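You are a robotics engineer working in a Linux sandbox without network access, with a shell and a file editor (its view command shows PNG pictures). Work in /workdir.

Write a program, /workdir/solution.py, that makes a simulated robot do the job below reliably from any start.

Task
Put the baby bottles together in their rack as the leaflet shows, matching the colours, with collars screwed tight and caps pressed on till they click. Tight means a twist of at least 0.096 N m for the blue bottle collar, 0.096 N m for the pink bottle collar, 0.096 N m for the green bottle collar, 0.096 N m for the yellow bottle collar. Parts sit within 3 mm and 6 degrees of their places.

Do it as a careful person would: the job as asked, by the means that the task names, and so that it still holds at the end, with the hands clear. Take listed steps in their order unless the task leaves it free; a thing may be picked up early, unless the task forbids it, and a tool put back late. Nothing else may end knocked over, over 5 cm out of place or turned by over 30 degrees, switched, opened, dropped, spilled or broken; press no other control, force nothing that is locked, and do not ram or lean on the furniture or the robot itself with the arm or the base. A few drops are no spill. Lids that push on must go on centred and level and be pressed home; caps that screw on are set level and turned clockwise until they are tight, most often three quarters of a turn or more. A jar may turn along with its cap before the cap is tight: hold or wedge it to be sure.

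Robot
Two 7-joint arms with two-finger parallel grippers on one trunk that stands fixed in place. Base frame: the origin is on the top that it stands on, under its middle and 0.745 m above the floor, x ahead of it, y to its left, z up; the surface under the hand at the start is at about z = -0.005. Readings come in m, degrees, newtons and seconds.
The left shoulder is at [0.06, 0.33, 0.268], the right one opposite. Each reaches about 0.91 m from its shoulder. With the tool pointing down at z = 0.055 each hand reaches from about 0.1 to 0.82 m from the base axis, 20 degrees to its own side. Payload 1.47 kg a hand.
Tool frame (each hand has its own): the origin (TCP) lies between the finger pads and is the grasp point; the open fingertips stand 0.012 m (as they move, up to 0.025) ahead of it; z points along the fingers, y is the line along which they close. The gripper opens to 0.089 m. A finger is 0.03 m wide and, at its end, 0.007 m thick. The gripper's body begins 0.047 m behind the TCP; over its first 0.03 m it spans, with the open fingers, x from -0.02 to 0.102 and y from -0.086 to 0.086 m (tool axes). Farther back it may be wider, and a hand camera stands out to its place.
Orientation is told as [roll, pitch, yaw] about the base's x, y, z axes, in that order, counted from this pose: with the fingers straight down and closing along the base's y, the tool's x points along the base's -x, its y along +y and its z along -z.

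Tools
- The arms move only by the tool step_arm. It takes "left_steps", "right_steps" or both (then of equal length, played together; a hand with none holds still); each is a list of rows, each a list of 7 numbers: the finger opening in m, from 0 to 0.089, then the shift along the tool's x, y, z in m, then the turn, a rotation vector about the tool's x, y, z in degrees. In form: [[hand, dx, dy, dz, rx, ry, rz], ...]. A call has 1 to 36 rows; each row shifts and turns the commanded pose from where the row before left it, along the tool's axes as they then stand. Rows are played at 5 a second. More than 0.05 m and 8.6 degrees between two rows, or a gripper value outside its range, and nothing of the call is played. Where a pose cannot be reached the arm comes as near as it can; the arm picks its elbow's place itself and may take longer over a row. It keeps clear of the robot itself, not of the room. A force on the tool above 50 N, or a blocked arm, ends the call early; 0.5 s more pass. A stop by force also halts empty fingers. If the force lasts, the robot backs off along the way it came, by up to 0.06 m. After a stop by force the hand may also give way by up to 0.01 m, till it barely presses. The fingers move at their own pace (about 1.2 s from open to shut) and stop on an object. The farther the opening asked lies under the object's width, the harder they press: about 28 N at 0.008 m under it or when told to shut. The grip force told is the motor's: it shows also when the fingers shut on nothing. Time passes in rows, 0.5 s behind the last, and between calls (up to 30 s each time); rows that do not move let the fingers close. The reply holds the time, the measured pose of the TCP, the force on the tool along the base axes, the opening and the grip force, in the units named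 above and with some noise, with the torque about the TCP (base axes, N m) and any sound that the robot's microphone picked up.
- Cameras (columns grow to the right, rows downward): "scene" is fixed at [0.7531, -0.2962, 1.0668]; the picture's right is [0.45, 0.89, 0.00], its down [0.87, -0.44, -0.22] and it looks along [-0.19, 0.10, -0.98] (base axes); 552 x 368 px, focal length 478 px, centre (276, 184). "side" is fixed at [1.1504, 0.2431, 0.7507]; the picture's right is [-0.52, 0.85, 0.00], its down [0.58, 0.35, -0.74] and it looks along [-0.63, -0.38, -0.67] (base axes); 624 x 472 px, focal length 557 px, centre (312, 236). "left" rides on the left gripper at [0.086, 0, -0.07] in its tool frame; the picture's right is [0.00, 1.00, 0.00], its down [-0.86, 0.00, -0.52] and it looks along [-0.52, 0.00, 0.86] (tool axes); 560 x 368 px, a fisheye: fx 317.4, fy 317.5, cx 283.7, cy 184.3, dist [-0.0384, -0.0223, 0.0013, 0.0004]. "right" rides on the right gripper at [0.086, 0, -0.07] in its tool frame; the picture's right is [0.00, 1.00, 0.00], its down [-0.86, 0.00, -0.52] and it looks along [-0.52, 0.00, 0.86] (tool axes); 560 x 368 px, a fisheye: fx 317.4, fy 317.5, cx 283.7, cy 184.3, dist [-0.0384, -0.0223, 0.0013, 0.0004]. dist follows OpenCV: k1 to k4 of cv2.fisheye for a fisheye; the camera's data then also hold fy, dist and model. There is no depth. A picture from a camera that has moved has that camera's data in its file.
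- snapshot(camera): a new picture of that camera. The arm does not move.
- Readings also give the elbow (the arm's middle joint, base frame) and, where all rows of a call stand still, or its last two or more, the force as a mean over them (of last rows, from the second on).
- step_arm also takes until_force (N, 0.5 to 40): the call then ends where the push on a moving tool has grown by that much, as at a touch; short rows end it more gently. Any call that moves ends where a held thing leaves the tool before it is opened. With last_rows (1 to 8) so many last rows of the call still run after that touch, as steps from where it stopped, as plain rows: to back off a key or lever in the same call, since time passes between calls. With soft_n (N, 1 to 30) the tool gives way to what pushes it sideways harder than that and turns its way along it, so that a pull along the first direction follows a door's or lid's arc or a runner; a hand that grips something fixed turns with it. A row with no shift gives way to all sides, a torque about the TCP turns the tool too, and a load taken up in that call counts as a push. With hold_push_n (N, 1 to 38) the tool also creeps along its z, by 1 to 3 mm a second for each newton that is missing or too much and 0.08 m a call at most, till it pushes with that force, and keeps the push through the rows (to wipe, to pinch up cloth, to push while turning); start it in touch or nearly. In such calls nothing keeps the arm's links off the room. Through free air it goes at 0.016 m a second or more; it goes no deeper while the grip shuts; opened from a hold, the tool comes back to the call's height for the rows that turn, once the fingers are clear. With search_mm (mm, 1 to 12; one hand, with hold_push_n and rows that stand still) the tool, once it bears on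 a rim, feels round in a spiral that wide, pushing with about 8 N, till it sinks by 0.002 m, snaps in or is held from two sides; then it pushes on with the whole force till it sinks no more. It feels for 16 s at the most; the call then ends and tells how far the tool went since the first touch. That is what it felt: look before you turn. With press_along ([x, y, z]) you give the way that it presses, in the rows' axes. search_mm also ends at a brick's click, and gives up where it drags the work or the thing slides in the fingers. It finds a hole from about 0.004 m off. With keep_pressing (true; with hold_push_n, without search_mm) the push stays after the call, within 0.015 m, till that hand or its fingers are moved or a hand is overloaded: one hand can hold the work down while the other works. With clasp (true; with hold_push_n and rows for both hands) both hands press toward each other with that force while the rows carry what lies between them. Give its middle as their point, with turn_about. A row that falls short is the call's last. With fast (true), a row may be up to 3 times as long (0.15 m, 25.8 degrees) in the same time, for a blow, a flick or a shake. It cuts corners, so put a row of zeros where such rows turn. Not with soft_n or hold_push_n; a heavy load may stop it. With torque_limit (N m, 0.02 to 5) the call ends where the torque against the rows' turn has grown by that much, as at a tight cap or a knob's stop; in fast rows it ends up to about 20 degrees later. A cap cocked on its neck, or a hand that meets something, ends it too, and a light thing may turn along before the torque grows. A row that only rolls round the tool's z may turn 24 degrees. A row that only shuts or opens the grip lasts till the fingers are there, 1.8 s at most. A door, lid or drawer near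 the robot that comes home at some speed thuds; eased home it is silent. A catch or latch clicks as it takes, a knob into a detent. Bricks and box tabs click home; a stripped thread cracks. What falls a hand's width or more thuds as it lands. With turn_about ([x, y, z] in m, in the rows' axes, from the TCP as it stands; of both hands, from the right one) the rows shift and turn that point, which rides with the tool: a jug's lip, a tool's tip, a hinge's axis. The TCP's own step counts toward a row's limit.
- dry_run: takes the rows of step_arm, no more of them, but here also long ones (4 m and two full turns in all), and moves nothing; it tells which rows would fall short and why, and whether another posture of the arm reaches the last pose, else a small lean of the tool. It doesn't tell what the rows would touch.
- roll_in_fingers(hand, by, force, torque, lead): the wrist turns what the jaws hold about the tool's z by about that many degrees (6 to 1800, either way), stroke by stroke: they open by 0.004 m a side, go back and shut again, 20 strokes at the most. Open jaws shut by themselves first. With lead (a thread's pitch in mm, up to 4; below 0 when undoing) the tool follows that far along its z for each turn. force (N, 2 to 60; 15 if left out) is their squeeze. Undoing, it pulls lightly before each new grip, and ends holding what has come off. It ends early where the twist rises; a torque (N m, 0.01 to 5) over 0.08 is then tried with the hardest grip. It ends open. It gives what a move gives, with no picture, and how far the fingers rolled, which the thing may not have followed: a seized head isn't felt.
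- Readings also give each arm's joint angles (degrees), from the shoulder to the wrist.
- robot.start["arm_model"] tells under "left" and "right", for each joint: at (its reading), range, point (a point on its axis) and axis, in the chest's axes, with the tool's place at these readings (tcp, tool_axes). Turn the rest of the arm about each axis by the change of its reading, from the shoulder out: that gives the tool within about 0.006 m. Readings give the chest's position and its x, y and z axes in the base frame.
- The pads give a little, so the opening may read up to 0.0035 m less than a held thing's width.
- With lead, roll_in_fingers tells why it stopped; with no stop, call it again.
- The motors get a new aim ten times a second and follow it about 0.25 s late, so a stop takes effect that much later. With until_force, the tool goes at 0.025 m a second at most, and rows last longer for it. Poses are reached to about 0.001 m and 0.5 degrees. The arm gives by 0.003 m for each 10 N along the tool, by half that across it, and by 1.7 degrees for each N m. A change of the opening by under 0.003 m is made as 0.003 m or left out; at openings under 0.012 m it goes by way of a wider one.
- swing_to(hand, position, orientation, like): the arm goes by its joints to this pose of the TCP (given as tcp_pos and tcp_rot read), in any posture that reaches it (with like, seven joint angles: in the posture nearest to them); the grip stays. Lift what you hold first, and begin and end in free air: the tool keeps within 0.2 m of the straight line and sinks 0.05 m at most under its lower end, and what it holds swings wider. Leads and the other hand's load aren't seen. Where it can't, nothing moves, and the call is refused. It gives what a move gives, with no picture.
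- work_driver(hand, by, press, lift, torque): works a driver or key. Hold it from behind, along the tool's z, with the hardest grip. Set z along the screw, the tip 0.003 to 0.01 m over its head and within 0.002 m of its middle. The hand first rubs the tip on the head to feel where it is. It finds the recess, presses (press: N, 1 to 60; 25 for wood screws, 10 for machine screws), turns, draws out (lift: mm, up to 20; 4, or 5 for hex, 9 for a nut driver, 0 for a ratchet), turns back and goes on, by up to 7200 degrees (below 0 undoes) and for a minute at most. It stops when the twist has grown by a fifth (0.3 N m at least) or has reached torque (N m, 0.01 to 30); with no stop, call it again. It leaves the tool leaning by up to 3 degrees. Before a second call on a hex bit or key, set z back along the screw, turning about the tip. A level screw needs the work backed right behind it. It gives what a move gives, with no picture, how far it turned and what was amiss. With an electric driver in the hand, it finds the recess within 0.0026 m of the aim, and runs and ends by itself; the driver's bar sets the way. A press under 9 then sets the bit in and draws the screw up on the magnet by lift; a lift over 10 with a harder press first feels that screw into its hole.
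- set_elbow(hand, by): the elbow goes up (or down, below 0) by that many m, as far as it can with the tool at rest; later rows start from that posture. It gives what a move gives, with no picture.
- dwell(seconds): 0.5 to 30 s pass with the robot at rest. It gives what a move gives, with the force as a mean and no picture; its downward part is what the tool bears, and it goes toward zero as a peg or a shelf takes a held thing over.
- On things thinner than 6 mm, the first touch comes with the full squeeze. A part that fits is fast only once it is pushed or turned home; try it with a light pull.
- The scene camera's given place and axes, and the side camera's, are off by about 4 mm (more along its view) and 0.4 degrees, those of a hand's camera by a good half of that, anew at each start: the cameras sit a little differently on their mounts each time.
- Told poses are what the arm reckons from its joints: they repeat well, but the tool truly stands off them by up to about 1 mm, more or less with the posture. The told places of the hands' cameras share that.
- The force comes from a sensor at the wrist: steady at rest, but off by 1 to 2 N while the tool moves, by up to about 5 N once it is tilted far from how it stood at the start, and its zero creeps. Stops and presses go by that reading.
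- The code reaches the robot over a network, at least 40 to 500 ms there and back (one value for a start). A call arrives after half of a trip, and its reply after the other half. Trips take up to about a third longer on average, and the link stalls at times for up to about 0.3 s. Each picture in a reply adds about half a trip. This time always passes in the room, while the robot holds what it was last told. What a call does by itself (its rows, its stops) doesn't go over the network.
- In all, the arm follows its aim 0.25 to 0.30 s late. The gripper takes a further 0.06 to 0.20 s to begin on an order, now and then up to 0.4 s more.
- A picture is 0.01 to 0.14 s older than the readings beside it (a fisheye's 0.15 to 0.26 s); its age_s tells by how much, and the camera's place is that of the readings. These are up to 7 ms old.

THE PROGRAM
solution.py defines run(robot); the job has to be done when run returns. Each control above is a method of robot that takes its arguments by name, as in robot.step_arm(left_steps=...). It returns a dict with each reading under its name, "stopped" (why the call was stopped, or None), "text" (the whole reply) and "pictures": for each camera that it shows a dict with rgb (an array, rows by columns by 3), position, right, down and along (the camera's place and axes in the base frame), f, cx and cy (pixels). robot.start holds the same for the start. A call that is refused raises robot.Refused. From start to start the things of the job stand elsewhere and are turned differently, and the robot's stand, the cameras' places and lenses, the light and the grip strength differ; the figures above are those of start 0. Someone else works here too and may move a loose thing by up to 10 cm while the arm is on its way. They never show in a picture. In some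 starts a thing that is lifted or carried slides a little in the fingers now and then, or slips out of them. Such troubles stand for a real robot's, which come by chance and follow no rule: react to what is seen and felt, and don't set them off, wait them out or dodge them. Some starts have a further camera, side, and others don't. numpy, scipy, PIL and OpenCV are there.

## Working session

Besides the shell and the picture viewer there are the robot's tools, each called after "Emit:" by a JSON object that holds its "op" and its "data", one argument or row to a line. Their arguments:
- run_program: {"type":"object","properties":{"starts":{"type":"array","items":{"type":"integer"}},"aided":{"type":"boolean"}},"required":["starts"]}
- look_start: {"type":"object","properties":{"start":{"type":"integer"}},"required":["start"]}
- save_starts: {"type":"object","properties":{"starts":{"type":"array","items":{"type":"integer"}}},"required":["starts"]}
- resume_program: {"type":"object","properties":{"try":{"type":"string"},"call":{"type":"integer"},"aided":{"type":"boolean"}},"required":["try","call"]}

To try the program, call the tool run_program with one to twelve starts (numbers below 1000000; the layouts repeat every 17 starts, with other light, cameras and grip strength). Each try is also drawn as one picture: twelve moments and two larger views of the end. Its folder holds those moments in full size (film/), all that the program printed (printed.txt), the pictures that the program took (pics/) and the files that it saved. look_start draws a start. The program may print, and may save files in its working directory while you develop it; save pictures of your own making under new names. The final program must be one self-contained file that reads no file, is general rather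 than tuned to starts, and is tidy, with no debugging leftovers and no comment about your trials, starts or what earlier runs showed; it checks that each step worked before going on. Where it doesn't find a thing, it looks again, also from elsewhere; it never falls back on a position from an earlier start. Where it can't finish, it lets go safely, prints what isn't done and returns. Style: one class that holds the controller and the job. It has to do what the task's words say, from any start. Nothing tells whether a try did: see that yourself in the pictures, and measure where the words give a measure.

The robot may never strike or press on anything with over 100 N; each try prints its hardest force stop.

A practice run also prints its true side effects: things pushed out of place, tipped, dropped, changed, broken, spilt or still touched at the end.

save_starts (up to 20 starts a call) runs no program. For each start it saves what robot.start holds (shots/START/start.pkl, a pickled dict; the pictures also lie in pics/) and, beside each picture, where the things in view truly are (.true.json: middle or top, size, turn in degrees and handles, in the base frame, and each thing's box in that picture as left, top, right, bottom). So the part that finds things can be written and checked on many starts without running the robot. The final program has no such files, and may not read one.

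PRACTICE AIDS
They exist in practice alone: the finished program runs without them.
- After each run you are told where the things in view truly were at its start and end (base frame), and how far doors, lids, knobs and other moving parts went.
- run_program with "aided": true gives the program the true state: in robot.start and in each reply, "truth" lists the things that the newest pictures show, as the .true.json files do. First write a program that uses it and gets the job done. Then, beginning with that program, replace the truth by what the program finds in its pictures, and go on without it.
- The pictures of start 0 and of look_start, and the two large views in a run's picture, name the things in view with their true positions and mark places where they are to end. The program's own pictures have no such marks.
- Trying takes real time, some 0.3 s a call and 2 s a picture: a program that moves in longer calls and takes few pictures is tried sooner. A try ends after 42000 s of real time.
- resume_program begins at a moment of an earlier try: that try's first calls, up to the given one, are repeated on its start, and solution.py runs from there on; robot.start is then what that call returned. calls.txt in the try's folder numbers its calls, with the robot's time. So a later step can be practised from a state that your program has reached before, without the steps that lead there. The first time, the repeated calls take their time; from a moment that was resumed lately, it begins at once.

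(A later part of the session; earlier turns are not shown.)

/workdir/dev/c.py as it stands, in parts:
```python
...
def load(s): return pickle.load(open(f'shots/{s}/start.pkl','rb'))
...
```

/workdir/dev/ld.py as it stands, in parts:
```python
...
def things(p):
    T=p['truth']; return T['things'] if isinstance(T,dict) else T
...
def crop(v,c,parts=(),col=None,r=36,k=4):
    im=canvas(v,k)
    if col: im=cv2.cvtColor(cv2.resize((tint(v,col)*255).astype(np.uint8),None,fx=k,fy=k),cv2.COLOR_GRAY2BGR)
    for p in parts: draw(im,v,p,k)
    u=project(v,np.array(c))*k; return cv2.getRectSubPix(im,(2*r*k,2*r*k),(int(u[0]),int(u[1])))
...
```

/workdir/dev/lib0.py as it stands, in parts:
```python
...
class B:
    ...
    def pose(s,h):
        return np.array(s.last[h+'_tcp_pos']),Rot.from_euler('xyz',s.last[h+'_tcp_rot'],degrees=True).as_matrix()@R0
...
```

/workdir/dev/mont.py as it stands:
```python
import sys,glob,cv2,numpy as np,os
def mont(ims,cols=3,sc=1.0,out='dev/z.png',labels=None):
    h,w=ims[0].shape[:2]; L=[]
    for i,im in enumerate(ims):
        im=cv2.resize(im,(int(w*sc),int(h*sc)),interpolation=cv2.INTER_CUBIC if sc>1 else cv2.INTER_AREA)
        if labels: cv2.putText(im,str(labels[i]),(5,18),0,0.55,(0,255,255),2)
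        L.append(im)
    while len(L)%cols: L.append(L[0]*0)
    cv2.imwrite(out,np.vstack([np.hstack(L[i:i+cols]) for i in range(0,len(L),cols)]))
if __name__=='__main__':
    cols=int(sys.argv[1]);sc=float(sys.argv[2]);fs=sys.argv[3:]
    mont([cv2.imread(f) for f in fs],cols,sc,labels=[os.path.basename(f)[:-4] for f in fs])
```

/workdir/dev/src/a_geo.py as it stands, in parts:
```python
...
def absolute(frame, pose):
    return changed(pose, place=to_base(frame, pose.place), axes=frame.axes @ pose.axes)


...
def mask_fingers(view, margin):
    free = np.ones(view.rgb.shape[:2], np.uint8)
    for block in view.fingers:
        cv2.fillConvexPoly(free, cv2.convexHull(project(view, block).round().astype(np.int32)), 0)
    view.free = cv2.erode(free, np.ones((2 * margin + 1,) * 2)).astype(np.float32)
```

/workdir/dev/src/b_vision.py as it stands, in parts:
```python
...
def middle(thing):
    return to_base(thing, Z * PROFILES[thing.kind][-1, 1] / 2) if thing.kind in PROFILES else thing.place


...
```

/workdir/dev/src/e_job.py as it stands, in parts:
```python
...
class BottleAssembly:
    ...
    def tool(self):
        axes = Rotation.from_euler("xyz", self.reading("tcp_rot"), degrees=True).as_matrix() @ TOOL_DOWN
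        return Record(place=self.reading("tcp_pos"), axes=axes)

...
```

```bash
cd /workdir; L=runs/015_start0/log.txt; awk '/===== collar blue/{n++} n==1' $L | grep -m48 screw | sed -E 's/screw\.//; s/stopped in row/ST/; s/\(right hand\)//' | cut -c1-215 | awk 'NR<=14 || /twist/'
```

```text
914 t1506.2 grip_ring.grip r [0.4796, -0.2265, 0.204] [0.1, 0.1, 85.8] F [-0.4, -0.1, 1.6] Tz -0.01 w 0.0536 0.1 q [5, -6, 9, 127, 1, 58, 107]  
915 t1509.7 grip_ring r [0.4799, -0.2266, 0.2044] [0.0, 0.1, -21.9] F [-0.6, -0.2, 1.5] Tz -0.02 w 0.0536 0.1 q [16, -6, -2, 127, 0, 58, -144]  
916 t1513.2 grip_ring.approach.move r [0.4796, -0.2268, 0.1435] [-0.1, 0.1, -22.2] F [-0.3, -0.2, 1.7] Tz -0.01 w 0.0536 0.0 q [15, 0, -2, 132, 0, 48, -144]  
917 t1514.5 grip_ring.approach.move r [0.4797, -0.2268, 0.1408] [0.0, 0.1, -21.7] F [-0.3, -0.3, 1.5] Tz -0.01 w 0.0536 0.0 q [15, 0, -2, 133, 0, 48, -144]  
918 t1516.0 grip_ring.grip r [0.4798, -0.2268, 0.1409] [-0.1, 0.1, -21.7] F [-0.3, -0.4, 1.9] Tz 0.0 w 0.0396 23.8 q [15, 0, -2, 132, 0, 48, -144]  
919 t1517.3 twist r [0.4797, -0.2268, 0.1409] [-0.1, 0.1, -21.7] F [-0.2, -0.4, 2.0] Tz 0.0 w 0.0396 24.6 q [15, 0, -2, 133, 0, 48, -144]  
920 t1519.0 twist r [0.4808, -0.2264, 0.1408] [-0.1, -0.1, -21.7] F [-2.1, -1.2, 8.6] Tz -0.02 w 0.0396 24.5 q [15, 0, -2, 132, 0, 48, -144]  
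921 t1523.1 twist r [0.4803, -0.2263, 0.1385] [-0.2, 0.3, 124.4] F [-0.6, -0.3, 2.1] Tz 0.0 w 0.0392 24.5 q [14, 0, 0, 133, 0, 47, 70] ST 10 : the torque grew by the amount asked; the commanded pose is now the measu
922 t1524.4 grip_ring.grip r [0.4803, -0.2264, 0.1384] [-0.2, 0.3, 124.4] F [-0.3, -0.3, 1.5] Tz -0.01 w 0.0536 0.2 q [14, 0, 0, 133, 0, 47, 70]  
923 t1527.9 grip_ring r [0.4804, -0.2264, 0.1386] [0.3, -0.1, -105.9] F [-0.4, -0.3, 1.6] Tz -0.01 w 0.0536 0.1 q [14, 0, 0, 133, 0, 47, -60]  
924 t1529.2 grip_ring.approach.move r [0.4798, -0.2266, 0.1422] [0.3, -0.1, -106.2] F [-0.5, -0.3, 1.5] Tz -0.01 w 0.0536 0.0 q [14, -1, 0, 133, 0, 48, -60]  
925 t1530.5 grip_ring.approach.move r [0.4799, -0.2268, 0.139] [-0.2, 0.0, -105.7] F [-0.1, -0.1, 1.7] Tz -0.01 w 0.0536 0.1 q [14, 0, 0, 133, 0, 48, -61]  
926 t1532.0 grip_ring.grip r [0.4798, -0.2268, 0.139] [-0.2, 0.0, -105.7] F [-0.2, -0.3, 1.8] Tz -0.01 w 0.0403 26.4 q [14, 0, 0, 133, 0, 48, -61]  
927 t1533.3 twist r [0.4798, -0.2268, 0.139] [-0.2, 0.0, -105.7] F [-0.2, -0.3, 2.0] Tz -0.01 w 0.0403 26.9 q [14, 0, 0, 133, 0, 48, -61]  
928 t1535.0 twist r [0.4824, -0.2256, 0.1382] [-0.1, 0.3, -105.6] F [-6.1, -1.6, 22.6] Tz 0.0 w 0.0403 27.2 q [13, 0, 0, 132, 0, 47, -61]  
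929 t1542.3 twist r [0.4824, -0.226, 0.1373] [0.2, 0.5, 155.5] F [-5.3, -2.2, 22.1] Tz 0.01 w 0.0403 26.8 q [14, 0, 0, 133, -1, 47, 39]  
930 t1544.0 twist.ease.move r [0.4811, -0.2261, 0.1371] [0.0, 0.2, 155.6] F [-0.2, -0.3, 5.1] Tz -0.01 w 0.0403 26.9 q [14, 0, 0, 133, 0, 47, 38]  
931 t1545.3 twist.ease.move r [0.4799, -0.2264, 0.1372] [0.0, 0.1, 155.5] F [0.2, -0.1, 2.2] Tz -0.01 w 0.0403 27.2 q [14, 0, 0, 133, 0, 47, 38]  
937 t1555.6 twist r [0.4802, -0.2261, 0.1376] [-0.1, 0.0, -106.2] F [-0.2, -0.6, 2.1] Tz -0.01 w 0.0403 26.2 q [14, 0, 0, 133, 0, 47, -60]  
938 t1557.3 twist r [0.4834, -0.2247, 0.1371] [-0.2, 0.4, -106.2] F [-8.0, -2.1, 29.8] Tz -0.01 w 0.0403 26.1 q [13, 1, 0, 132, 1, 47, -60]  
939 t1564.7 twist r [0.4844, -0.226, 0.1359] [0.2, 0.8, 155.1] F [-6.7, -3.4, 30.7] Tz 0.01 w 0.0403 26.1 q [15, 1, -1, 132, -1, 46, 40]  
940 t1566.6 twist.ease.move r [0.4815, -0.226, 0.1366] [-0.1, 0.3, 155.0] F [1.2, -0.5, 6.9] Tz -0.02 w 0.0403 26.0 q [15, 0, -1, 133, 0, 46, 39]  
941 t1567.9 twist.ease.move r [0.48, -0.2266, 0.1366] [0.1, -0.1, 155.0] F [0.4, -0.2, 1.9] Tz -0.02 w 0.0403 26.3 q [15, 0, -1, 133, 0, 47, 39]  
947 t1578.0 twist r [0.4802, -0.2264, 0.1366] [0.0, 0.2, -106.1] F [0.1, -0.5, 1.9] Tz -0.01 w 0.04 26.1 q [14, 0, 0, 133, 0, 47, -60]  
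948 t1579.7 twist r [0.4836, -0.2252, 0.1363] [-0.3, 0.5, -106.1] F [-10.4, -2.4, 37.0] Tz 0.01 w 0.04 26.9 q [14, 1, 0, 132, 1, 47, -61]  
949 t1587.0 twist r [0.4854, -0.2257, 0.1353] [0.1, 0.8, 154.9] F [-7.8, -3.5, 37.4] Tz 0.02 w 0.0396 26.9 q [16, 1, -2, 132, -1, 46, 40]  
950 t1589.1 twist.ease.move r [0.4828, -0.2263, 0.1357] [-0.6, 0.5, 154.9] F [1.3, -0.7, 9.1] Tz -0.01 w 0.0396 26.0 q [15, 0, -2, 133, 0, 46, 39]  
951 t1590.6 twist.ease.move r [0.481, -0.2264, 0.1358] [-0.6, 0.3, 154.9] F [1.4, -0.3, 4.2] Tz -0.01 w 0.0396 26.3 q [15, 0, -2, 133, 0, 46, 38]  
952 t1591.9 twist.ease.move r [0.4799, -0.2267, 0.1367] [-0.3, 0.1, 155.0] F [0.1, -0.6, 1.5] Tz -0.01 w 0.0396 26.2 q [15, 0, -2, 133, 0, 46, 39]  
1020 t1719.7 twist r [0.501, -0.1497, 0.1402] [-0.1, -0.3, -12.7] F [0.1, -0.3, 1.3] Tz -0.01 w 0.0403 26.4 q [9, 8, 13, 123, -3, 49, -143]  
1021 t1721.4 twist r [0.5019, -0.1492, 0.14] [-0.2, -0.6, -12.8] F [-1.2, -1.4, 7.7] Tz -0.02 w 0.0403 26.4 q [9, 8, 13, 123, -3, 49, -143]  
1022 t1722.7 twist r [0.502, -0.15, 0.1397] [0.0, -0.2, -46.7] F [-0.3, -0.7, 1.7] Tz -0.02 w 0.0403 26.6 q [11, 8, 11, 123, -2, 49, -109] ST 3 : the torque grew by the amount asked; the commanded pose is now the me
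```

```bash
cd /workdir; cat > dev/lg.sh <<'E'
# lg.sh run "kind colour" nth [regex]
awk -v k="===== $2" -v m=$3 '/^=====/{on=0} index($0,k)==1{n++; if(n==m)on=1} on' /workdir/runs/$1/log.txt | grep -E "${4:-.}" | grep -v -E "survey|^     |SURVEY" | sed -E 's/stopped in row/ST/; s/\((right|left) hand\)//; s/ q \[[^]]*\]//; s/the force on the tool/F/; s/; the commanded pose.*//; s/, / /g; s/  +/ /g; s/0\.([0-9]{2})/.\1/g; s/ t[0-9.]+ / /' | cut -c1-${W:-170}
E
sh dev/lg.sh 015_start0 "teat blue" 1 | grep -v "fit follow"; sh dev/lg.sh 015_start0 "bottle yellow" 1 "see_|examine b|put_in"
```

```text
===== teat blue call 240
PLAN right teat tan [ .6492 -.4663 .0176] tilt 14.8 score .77 ERR [0.2 4.7 1.6] truetilt 0 yaw -109.0 lean 0 cost 4 room .0180 direct True
241 pick.use.park.grip l [.5388 -.0001 .2044] [-0.1 -0.1 -114.5] F [-0.3 0.3 -0.8] Tz 0.0 w .0887 0.1 
242 pick.use.park.travel l [.3597 .5201 .3502] [0.2 0.1 -160.1] F [0.5 0.2 -0.8] Tz 0.0 w .0887 0.0 
243 pick.grip r [.3603 -.5197 .3499] [0.1 0.3 160.2] F [0.4 -0.1 -0.3] Tz -.01 w .0484 0.0 
244 pick.travel r [.6552 -.4456 .1817] [1.8 -14.8 -119.3] F [0.5 -0.3 -0.7] Tz -.04 w .0484 0.1 
 => follow teat tan [ .6502 -.4652 .0176] tilt 14.8 score .39 ERR [1.2 5.8 1.6] truetilt 0 yaw -109.0
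247 pick.approach.move r [.6547 -.4535 .0883] [1.8 -14.8 -119.3] F [0.6 -0.2 0.0] Tz -.05 w .0484 0.1 
 => follow teat tan [ .6479 -.4706 .0164] tilt 0.0 score .79 ERR [-1.1 0.4 0.4] truetilt 0 yaw -109.0
250 pick.approach.move r [.648 -.4708 .0298] [0.0 0.0 -120.5] F [0.4 -0.1 -0.3] Tz -.01 w .0484 0.1 
 => follow teat tan [ .648 -.4705 .0164] tilt 0.0 score .74 ERR [-1. 0.5 0.4] truetilt 0 yaw -109.0
253 pick.grip r [.648 -.4707 .0299] [0.0 0.0 -120.5] F [0.6 -0.1 -0.1] Tz -.01 w .02 12.3 
254 pick.move r [.6485 -.4682 .0494] [0.0 0.0 -120.5] F [0.5 -0.2 -0.2] Tz -.02 w .02 11.8 
255 pick.move r [.6556 -.444 .1805] [-0.2 0.1 -120.0] F [0.6 0.0 -0.5] Tz -.01 w .02 11.8 
256 put_in.travel r [.48 -.2271 .2134] [0.0 0.0 -110.0] F [0.6 -0.1 -0.1] Tz -.02 w .02 11.8 
 fit see_held teat tan [ .48 -.2262 .1998] tilt 0.0 score .36 ERR [-1. 0.8 -0.2] truetilt 0 yaw -99.0
 fit see_held teat tan [ .4791 -.2301 .1957] tilt 4.8 score .45 ERR [-1.9 -3.1 -4.3] truetilt 0 yaw -99.0
 fit see_rack rack [ .5084 -.1134 .0304] tilt 0.0 score .81 yaw -14.51
 fit take_aim bottle blue [ .4787 -.2266 .0589] tilt 0.0 score .73 ERR [-0.3 -0.6 -0.1] truetilt 0 yaw 50.0
259 put_in.move r [.4785 -.2273 .2036] [0.0 0.0 -110.0] F [0.6 -0.2 0.0] Tz -.02 w .02 12.3 
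 fit see_held teat tan [ .4777 -.2264 .1901] tilt 0.0 score .32 ERR [-1.3 0.6 0.1] truetilt 0 yaw -99.0
 fit see_held teat tan [ .476 -.2343 .1819] tilt 11.1 score .59 ERR [-3. -7.3 -8.1] truetilt 0 yaw -99.0
 fit see_rack rack [ .5082 -.1136 .0304] tilt 0.0 score .83 yaw -14.54
 fit take_aim bottle blue [ .4784 -.2267 .0589] tilt 0.0 score .75 ERR [-0.6 -0.7 -0.1] truetilt 0 yaw 50.0
262 put_in.move r [.4828 -.2168 .1949] [-0.1 -11.0 -110.1] F [0.6 -0.2 -0.2] Tz -.03 w .02 11.9 
263 put_in.move r [.482 -.2156 .1576] [-0.1 -11.0 -110.1] F [0.7 -0.1 -0.2] Tz -.03 w .02 11.7 
264 put_in.touch.move r [.4825 -.2148 .1447] [0.3 -11.1 -109.6] F [0.5 -0.1 0.0] Tz -.03 w .02 12.3 ST 12 : F changed by as much as was asked
265 put_in.release.grip r [.4822 -.2156 .1447] [0.3 -11.1 -109.6] F [0.7 -0.1 -0.3] Tz -.04 w .038 0.1 
266 put_in.release.move r [.4824 -.215 .1752] [0.4 -11.1 -109.6] F [0.7 -0.3 -0.3] Tz -.04 w .038 0.2 
267 put_in.release.withdraw.move r [.4826 -.2137 .2041] [0.2 -11.2 -109.7] F [0.8 -0.1 -0.4] Tz -.04 w .038 0.2 
268 examine.travel r [.4786 -.2271 .2048] [0.0 0.2 -114.4] F [0.6 -0.1 0.1] Tz -.02 w .038 0.1 
271 examine.travel r [.4788 -.2269 .2045] [0.0 -0.1 85.5] F [0.4 -0.1 -0.1] Tz -.01 w .038 0.1 
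 fit see_rack rack [ .5082 -.1137 .0304] tilt 0.0 score .79 yaw -14.38
 fit examine teat tan [ .4772 -.2308 .1345] tilt 12.7 score .31 ERR [ 2.2 6.2 11.5] truetilt 62 yaw -107.0
MISHAP it does not sit right
166 put_in.travel r [.5395 -.0013 .2177] [0.1 0.0 -110.0] F [0.0 0.1 -0.4] Tz -.01 w .0497 25.5 
 fit see_held bottle yellow [ .5398 -.0011 .1938] tilt 0.2 score .79 ERR [-0.2 -0.1 -0.2] truetilt 0 yaw 48.0
 fit see_held bottle yellow [ .5395 -.0019 .1931] tilt 0.2 score .86 ERR [-0.5 -0.9 -0.9] truetilt 0 yaw 48.0
 fit see_rack rack [ .5086 -.1144 .0304] tilt 0.0 score .87 yaw -14.46
169 put_in.move r [.5365 .0004 .148] [-0.4 0.0 -110.0] F [-0.1 0.2 -0.3] Tz -.01 w .0497 25.0 
 fit see_held bottle yellow [.5366 .0002 .1238] tilt 0.4 score .80 ERR [-0.4 -0.8 -0.2] truetilt 0 yaw 48.0
 fit see_held bottle yellow [ .5363 -.0006 .1231] tilt 0.4 score .89 ERR [-0.7 -1.6 -0.9] truetilt 0 yaw 48.0
 fit see_rack rack [ .5084 -.1142 .0304] tilt 0.0 score .83 yaw -14.55
172 put_in.move r [.5376 -.0008 .1336] [0.1 -0.1 -110.0] F [-0.1 0.1 -0.4] Tz -.01 w .0497 25.4 
173 put_in.move r [.5374 -.0012 .112] [0.1 -0.1 -110.0] F [-0.1 0.1 -0.4] Tz -.01 w .0497 25.4 
174 put_in.touch.move r [.538 -.001 .0833] [0.1 -0.1 -110.0] F [-0.2 0.0 0.7] Tz 0.0 w .0497 25.6 ST 23 : F changed by as much as was asked
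175 put_in.release.grip r [.538 -.0011 .0832] [0.1 -0.1 -110.0] F [0.0 0.1 0.0] Tz -.01 w .0616 0.1 
176 put_in.release.move r [.5382 -.0009 .1132] [0.1 -0.1 -110.0] F [0.2 0.0 -0.1] Tz -.01 w .0616 0.1 
177 put_in.release.withdraw.move r [.5376 -.0017 .1699] [0.1 -0.1 -110.0] F [0.1 0.1 0.0] Tz -.02 w .0616 0.0 
 fit see_rack rack [ .5094 -.1102 .0304] tilt 0.0 score .81 yaw -14.52
 fit examine bottle yellow [ .5379 -.001 .059 ] tilt 0.3 score .83 ERR [-1.1 0. 0. ] truetilt 0 yaw 48.0
```

```bash
cd /workdir; export OMP_NUM_THREADS=1 OPENBLAS_NUM_THREADS=1; ls runs/015_start0/pics | head -8; ls runs/015_start0/pics | wc -l; head -12 runs/015_start0/calls.txt | cut -c1-100
python - <<'E'
import pickle
m=pickle.load(open('runs/015_start0/meta.pkl','rb'));print(len(m['shots']),[s['n'] for s in m['shots'][:5]],list(m['states'])[:40])
E
```

```text
000_left.json
000_left.png
000_right.json
000_right.png
000_scene.json
000_scene.png
000_side.json
000_side.png
788
1 1.2 s step_arm
2 2.9 s step_arm
3 6.5 s swing_to
4 11.1 s swing_to
5 12.3 s dwell
6 12.4 s snapshot
7 15.2 s swing_to
8 16.4 s dwell
9 16.7 s snapshot
10 22.0 s swing_to
11 23.2 s dwell
12 23.4 s snapshot
390 [6, 9, 12, 15, 18] [52, 83, 118, 150, 209, 240, 299, 331, 390, 448, 480, 537, 594, 624, 658, 688, 718, 755, 792, 850, 882, 979, 1083, 1185, 1210, 1245, 1277, 1336, 1375, 1424, 1482, 1520, 1560, 1599, 1637, 1675]
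```

```bash
cd /workdir; export OMP_NUM_THREADS=1 OPENBLAS_NUM_THREADS=1
cat >> dev/ld.py <<'E'
def shots_of(run):
    S=pickle.load(open(f'/workdir/runs/{run}/meta.pkl','rb'))['shots'];F=sorted([f for f in glob.glob(f'/workdir/runs/{run}/pics/*.png') if '/000_' not in f],key=lambda f:int(f.split('/')[-1].split('_')[0]))[-len(S):]
    return [Record(**s,file=f,run=run) for s,f in zip(S,F)]
def view_of(s):
    v=Record(**s.view,tints={},rgb=cv2.GaussianBlur(np.float32(cv2.imread(s.file)[:,:,::-1]),(0,0),0.6));mask_fingers(v,3);return v
def truth_of(s): return things(dict(truth=s.truth))
E
python - <<'E'
exec(open('dev/ld.py').read())
S=shots_of('015_start0');ims=[];seen=Counter()
for s in S:
    if s.held and s.where.endswith('take_aim.look'):
        k=s.held.kind;seen[k]+=1
        if seen[k] in ((1,2,4,6,8) if k=='teat' else (2,)):
            v=view_of(s);p=absolute(s.tool,s.held);im=crop(v,middle(p),[p],r=72,k=3);ims.append(im)
mont(ims,4,1)
E
```

```text
Traceback (most recent call last):
  File "<stdin>", line 8, in <module>
  File "/workdir/dev/mont.py", line 3, in mont
    h,w=ims[0].shape[:2]; L=[]
        ~~~^^^
IndexError: list index out of range
```

View /workdir/dev/z.png

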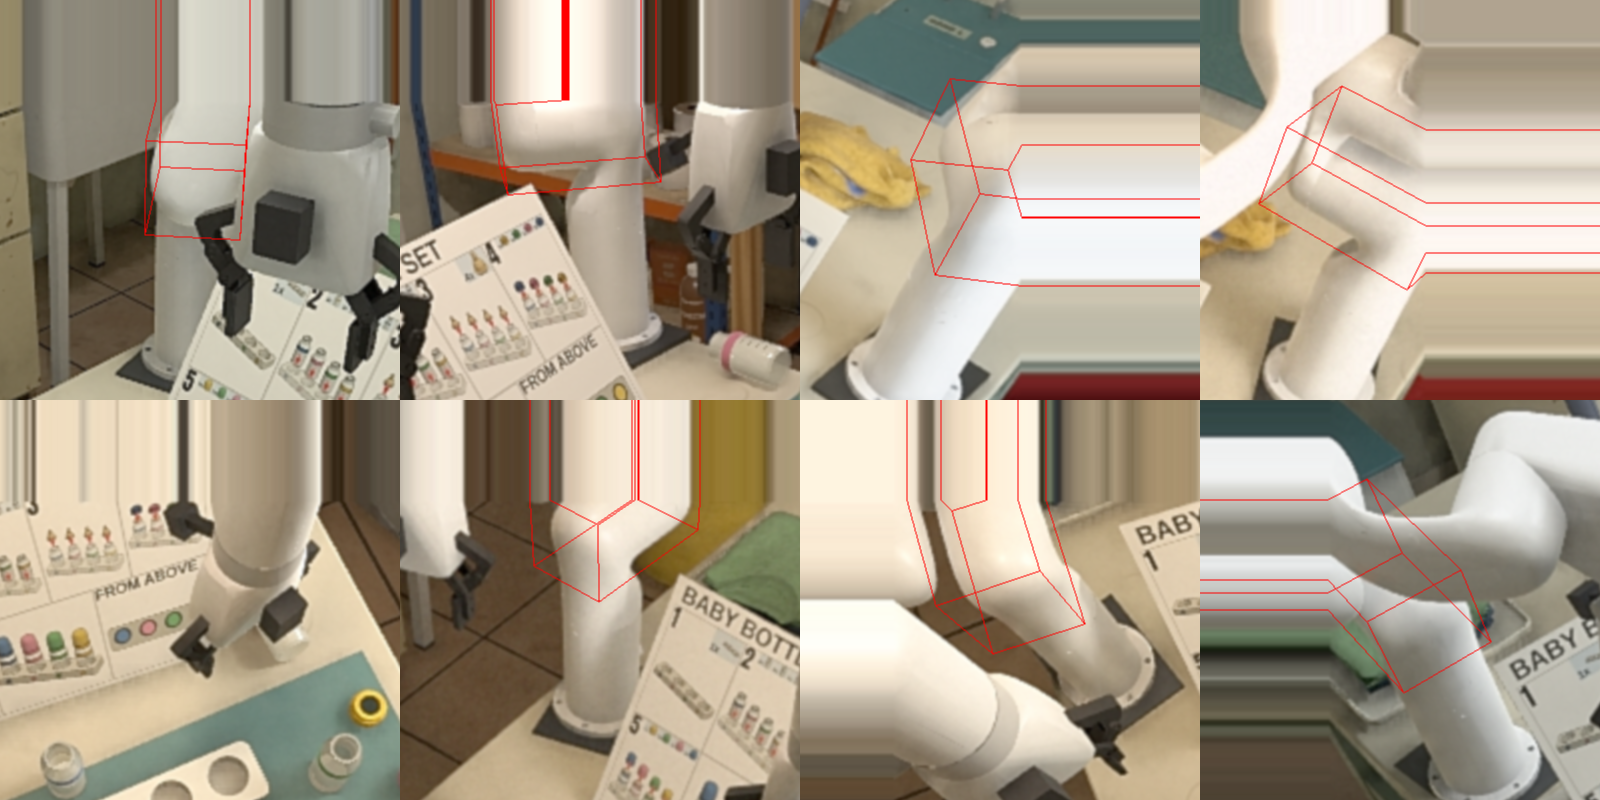

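```bash
cd /workdir; export OMP_NUM_THREADS=1 OPENBLAS_NUM_THREADS=1; rm dev/z.png
python - <<'E'
exec(open('dev/ld.py').read())
S=shots_of('015_start0');ims=[];seen=Counter()
for s in S:
    if s.held and s.where.endswith('take_aim'):
        k=s.held.kind;seen[k]+=1
        if seen[k] in ((1,2,4,6,8) if k=='teat' else (2,)):
            v=view_of(s);p=absolute(s.tool,s.held);im=crop(v,middle(p),[p],r=66,k=3);ims.append(im)
mont(ims,4,1)
E
```

```text
(no output)
```

View /workdir/dev/z.png

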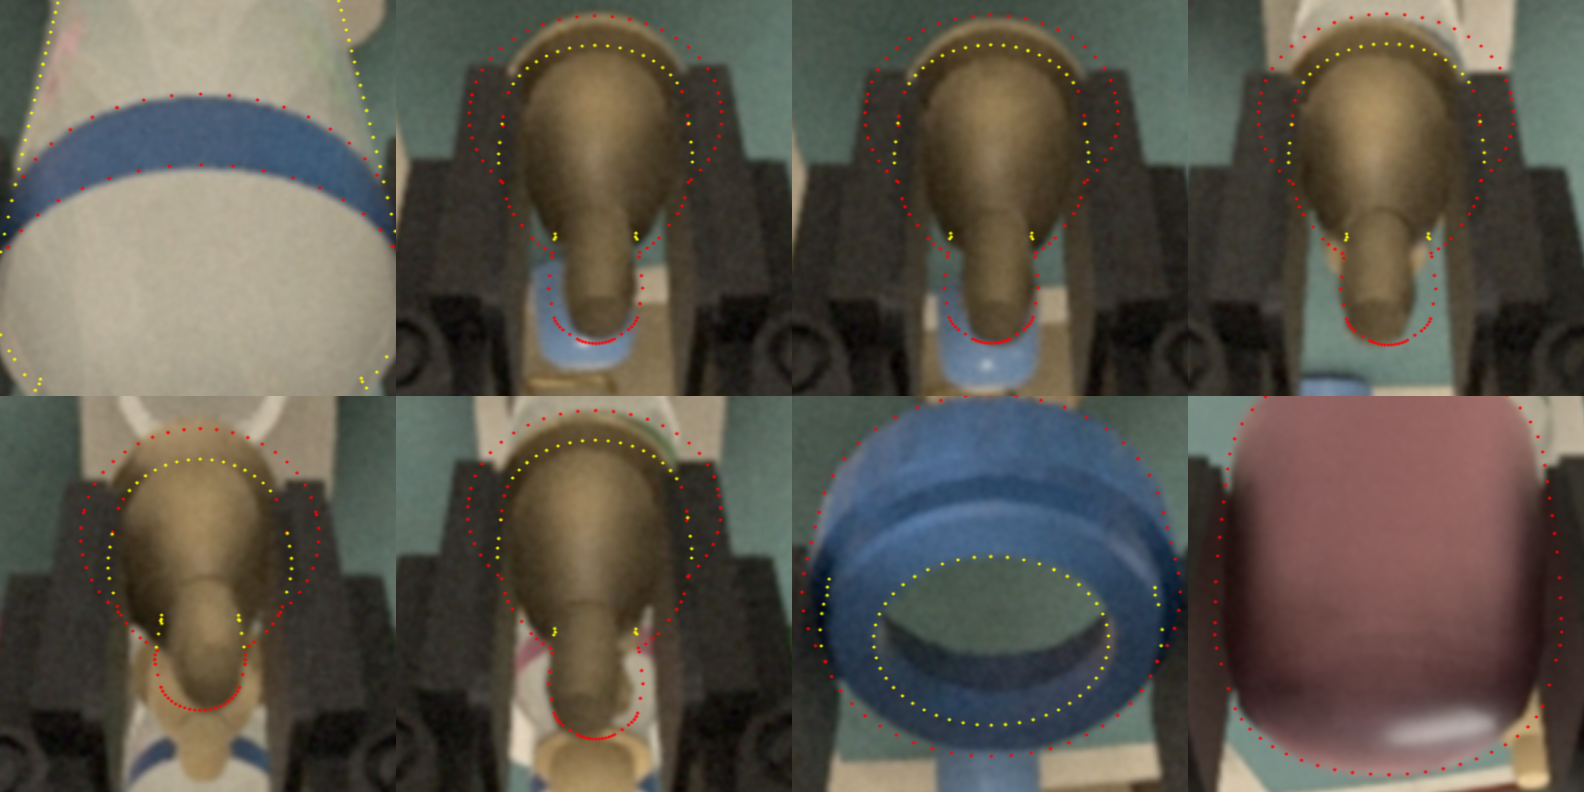

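```bash
cd /workdir; export OMP_NUM_THREADS=1 OPENBLAS_NUM_THREADS=1; sh dev/lg.sh 015_start0 "cap blue" 1 "PLAN|follow|MISH";sh dev/lg.sh 015_start0 "cap blue" 2 "PLAN|follow|MISH"; sh dev/lg.sh 015_start0 "teat yellow" 2 "PLAN|follow|MISH";  sh dev/lg.sh 015_start0 "teat green" 3 "PLAN|follow|MISH"; sh dev/lg.sh 015_start0 "teat green" 4 "PLAN|follow|MISH"
python - <<'E'
exec(open('dev/ld.py').read())
S=shots_of('015_start0');ims=[]
import re
L=open('runs/015_start0/log.txt').read().split('\n');n=0;N=[]
for l in L:
    if re.match(r'\d+ t',l): n=int(l.split()[0])
    if 'no longer' in l: N.append(n+2)
for n in (N[0],N[1],N[3],N[7]):
    s=[s for s in S if s.n==n][0];v=view_of(s);p=min([p for p in s.parts if p.kind==s.job[0]],key=lambda p:np.linalg.norm((p.place-s.tool.place)[:2]))
    ims+=[crop(v,middle(p),[p],r=66,k=3),crop(v,middle(p),[p],p.colour,r=66,k=3)]
mont(ims[::2]+ims[1::2],4,1)
E
```

```text
PLAN right cap blue [ .3915 -.4648 .0261] tilt 20.4 score .95 ERR [-0.5 0.2 3.1] truetilt 21 yaw -27.0 lean 0 cost 4 room .0180 direct True
 fit follow cap blue [ .3901 -.4666 .0261] tilt 20.4 score .50 ERR [-1.9 -1.6 3.1] truetilt 21 yaw -27.0
 => follow cap blue [ .3901 -.4666 .0261] tilt 20.4 score .50 ERR [-1.9 -1.6 3.1] truetilt 21 yaw -27.0
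 fit follow cap blue [ .3901 -.4677 .0261] tilt 20.4 score .41 ERR [-1.9 -2.7 3.1] truetilt 21 yaw -27.0
 fit follow cap blue [ .3902 -.4662 .0254] tilt 21.0 score .48 ERR [-1.8 -1.2 2.4] truetilt 21 yaw -27.0
 => follow cap blue [ .3902 -.4662 .0254] tilt 21.0 score .48 ERR [-1.8 -1.2 2.4] truetilt 21 yaw -27.0
 fit follow cap blue [ .3888 -.4691 .0254] tilt 21.0 score .29 ERR [-3.2 -4.1 2.4] truetilt 21 yaw -27.0
MISHAP it is no longer where it was
PLAN right cap blue [ .3916 -.4651 .0257] tilt 20.8 score .93 ERR [-0.4 -0.1 2.7] truetilt 21 yaw -27.0 lean 0 cost 5 room .0180 direct True
 fit follow cap blue [ .3904 -.4663 .0257] tilt 20.8 score .52 ERR [-1.6 -1.3 2.7] truetilt 21 yaw -27.0
 => follow cap blue [ .3904 -.4663 .0257] tilt 20.8 score .52 ERR [-1.6 -1.3 2.7] truetilt 21 yaw -27.0
 fit follow cap blue [ .3902 -.4674 .0257] tilt 20.8 score .42 ERR [-1.8 -2.4 2.7] truetilt 21 yaw -27.0
 fit follow cap blue [ .3904 -.4661 .0251] tilt 21.2 score .48 ERR [-1.6 -1.1 2.1] truetilt 21 yaw -27.0
 => follow cap blue [ .3904 -.4661 .0251] tilt 21.2 score .48 ERR [-1.6 -1.1 2.1] truetilt 21 yaw -27.0
 fit follow cap blue [ .3903 -.4663 .0251] tilt 21.2 score .29 ERR [-1.7 -1.3 2.1] truetilt 21 yaw -27.0
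MISHAP it is no longer where it was
PLAN left teat tan [ .5185 -.0785 .1275] tilt 16.2 score .77 ERR [-0.5 -0.5 -0.5] truetilt 16 yaw -168.0 lean 0 cost 12 room .0098 direct True
 fit follow teat tan [ .5198 -.0774 .1275] tilt 16.2 score .74 ERR [ 0.8 0.6 -0.5] truetilt 16 yaw -168.0
 => follow teat tan [ .5198 -.0774 .1275] tilt 16.2 score .74 ERR [ 0.8 0.6 -0.5] truetilt 16 yaw -168.0
 fit follow teat tan [ .5198 -.0776 .1275] tilt 16.2 score .75 ERR [ 0.8 0.4 -0.5] truetilt 16 yaw -168.0
 fit follow teat tan [ .5198 -.0776 .1277] tilt 16.8 score .78 ERR [ 0.8 0.4 -0.3] truetilt 16 yaw -168.0
 => follow teat tan [ .5198 -.0776 .1277] tilt 16.8 score .78 ERR [ 0.8 0.4 -0.3] truetilt 16 yaw -168.0
 fit follow teat tan [ .52 -.0769 .1277] tilt 16.8 score .60 ERR [ 1. 1.1 -0.3] truetilt 16 yaw -168.0
 fit follow teat tan [ .5197 -.0777 .128 ] tilt 17.4 score .73 ERR [ 0.7 0.3 -0. ] truetilt 16 yaw -168.0
 => follow teat tan [ .5197 -.0777 .128 ] tilt 17.4 score .73 ERR [ 0.7 0.3 -0. ] truetilt 16 yaw -168.0
PLAN left teat tan [ .5388 -.008 .1308] tilt 14.2 score .53 ERR [2.8 6. 8.8] truetilt 73 yaw -44.0 lean 0 cost 3 room .0128 direct True
 fit follow teat tan [ .5397 -.0082 .1308] tilt 14.2 score .38 ERR [3.7 5.8 8.8] truetilt 73 yaw -44.0
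 => follow teat tan [ .5397 -.0082 .1308] tilt 14.2 score .38 ERR [3.7 5.8 8.8] truetilt 73 yaw -44.0
 fit follow teat tan [ .5408 -.01 .1308] tilt 14.2 score .34 ERR [4.8 4. 8.8] truetilt 73 yaw -44.0
 fit follow teat tan [ .5398 -.0089 .1308] tilt 14.1 score .33 ERR [3.8 5.1 8.8] truetilt 73 yaw -44.0
 => follow teat tan [ .5398 -.0089 .1308] tilt 14.1 score .33 ERR [3.8 5.1 8.8] truetilt 73 yaw -44.0
 fit follow teat tan [ .5406 -.0036 .1308] tilt 14.1 score .22 ERR [ 4.6 10.4 8.8] truetilt 73 yaw -44.0
MISHAP it is no longer where it was
PLAN right teat tan [ .5387 -.0078 .1309] tilt 14.7 score .51 ERR [2.7 6.2 8.9] truetilt 73 yaw -44.0 lean 0 cost 6 room .0120 direct True
 fit follow teat tan [ .5379 -.0096 .1309] tilt 14.7 score .19 ERR [1.9 4.4 8.9] truetilt 73 yaw -44.0
MISHAP it is no longer where it was
PLAN right teat tan [ .5385 -.008 .1311] tilt 13.9 score .49 ERR [2.5 6. 9.1] truetilt 73 yaw -44.0 lean 0 cost 7 room .0133 direct True
 fit follow teat tan [ .537 -.0093 .1311] tilt 13.9 score .19 ERR [1. 4.7 9.1] truetilt 73 yaw -44.0
MISHAP it is no longer where it was
```

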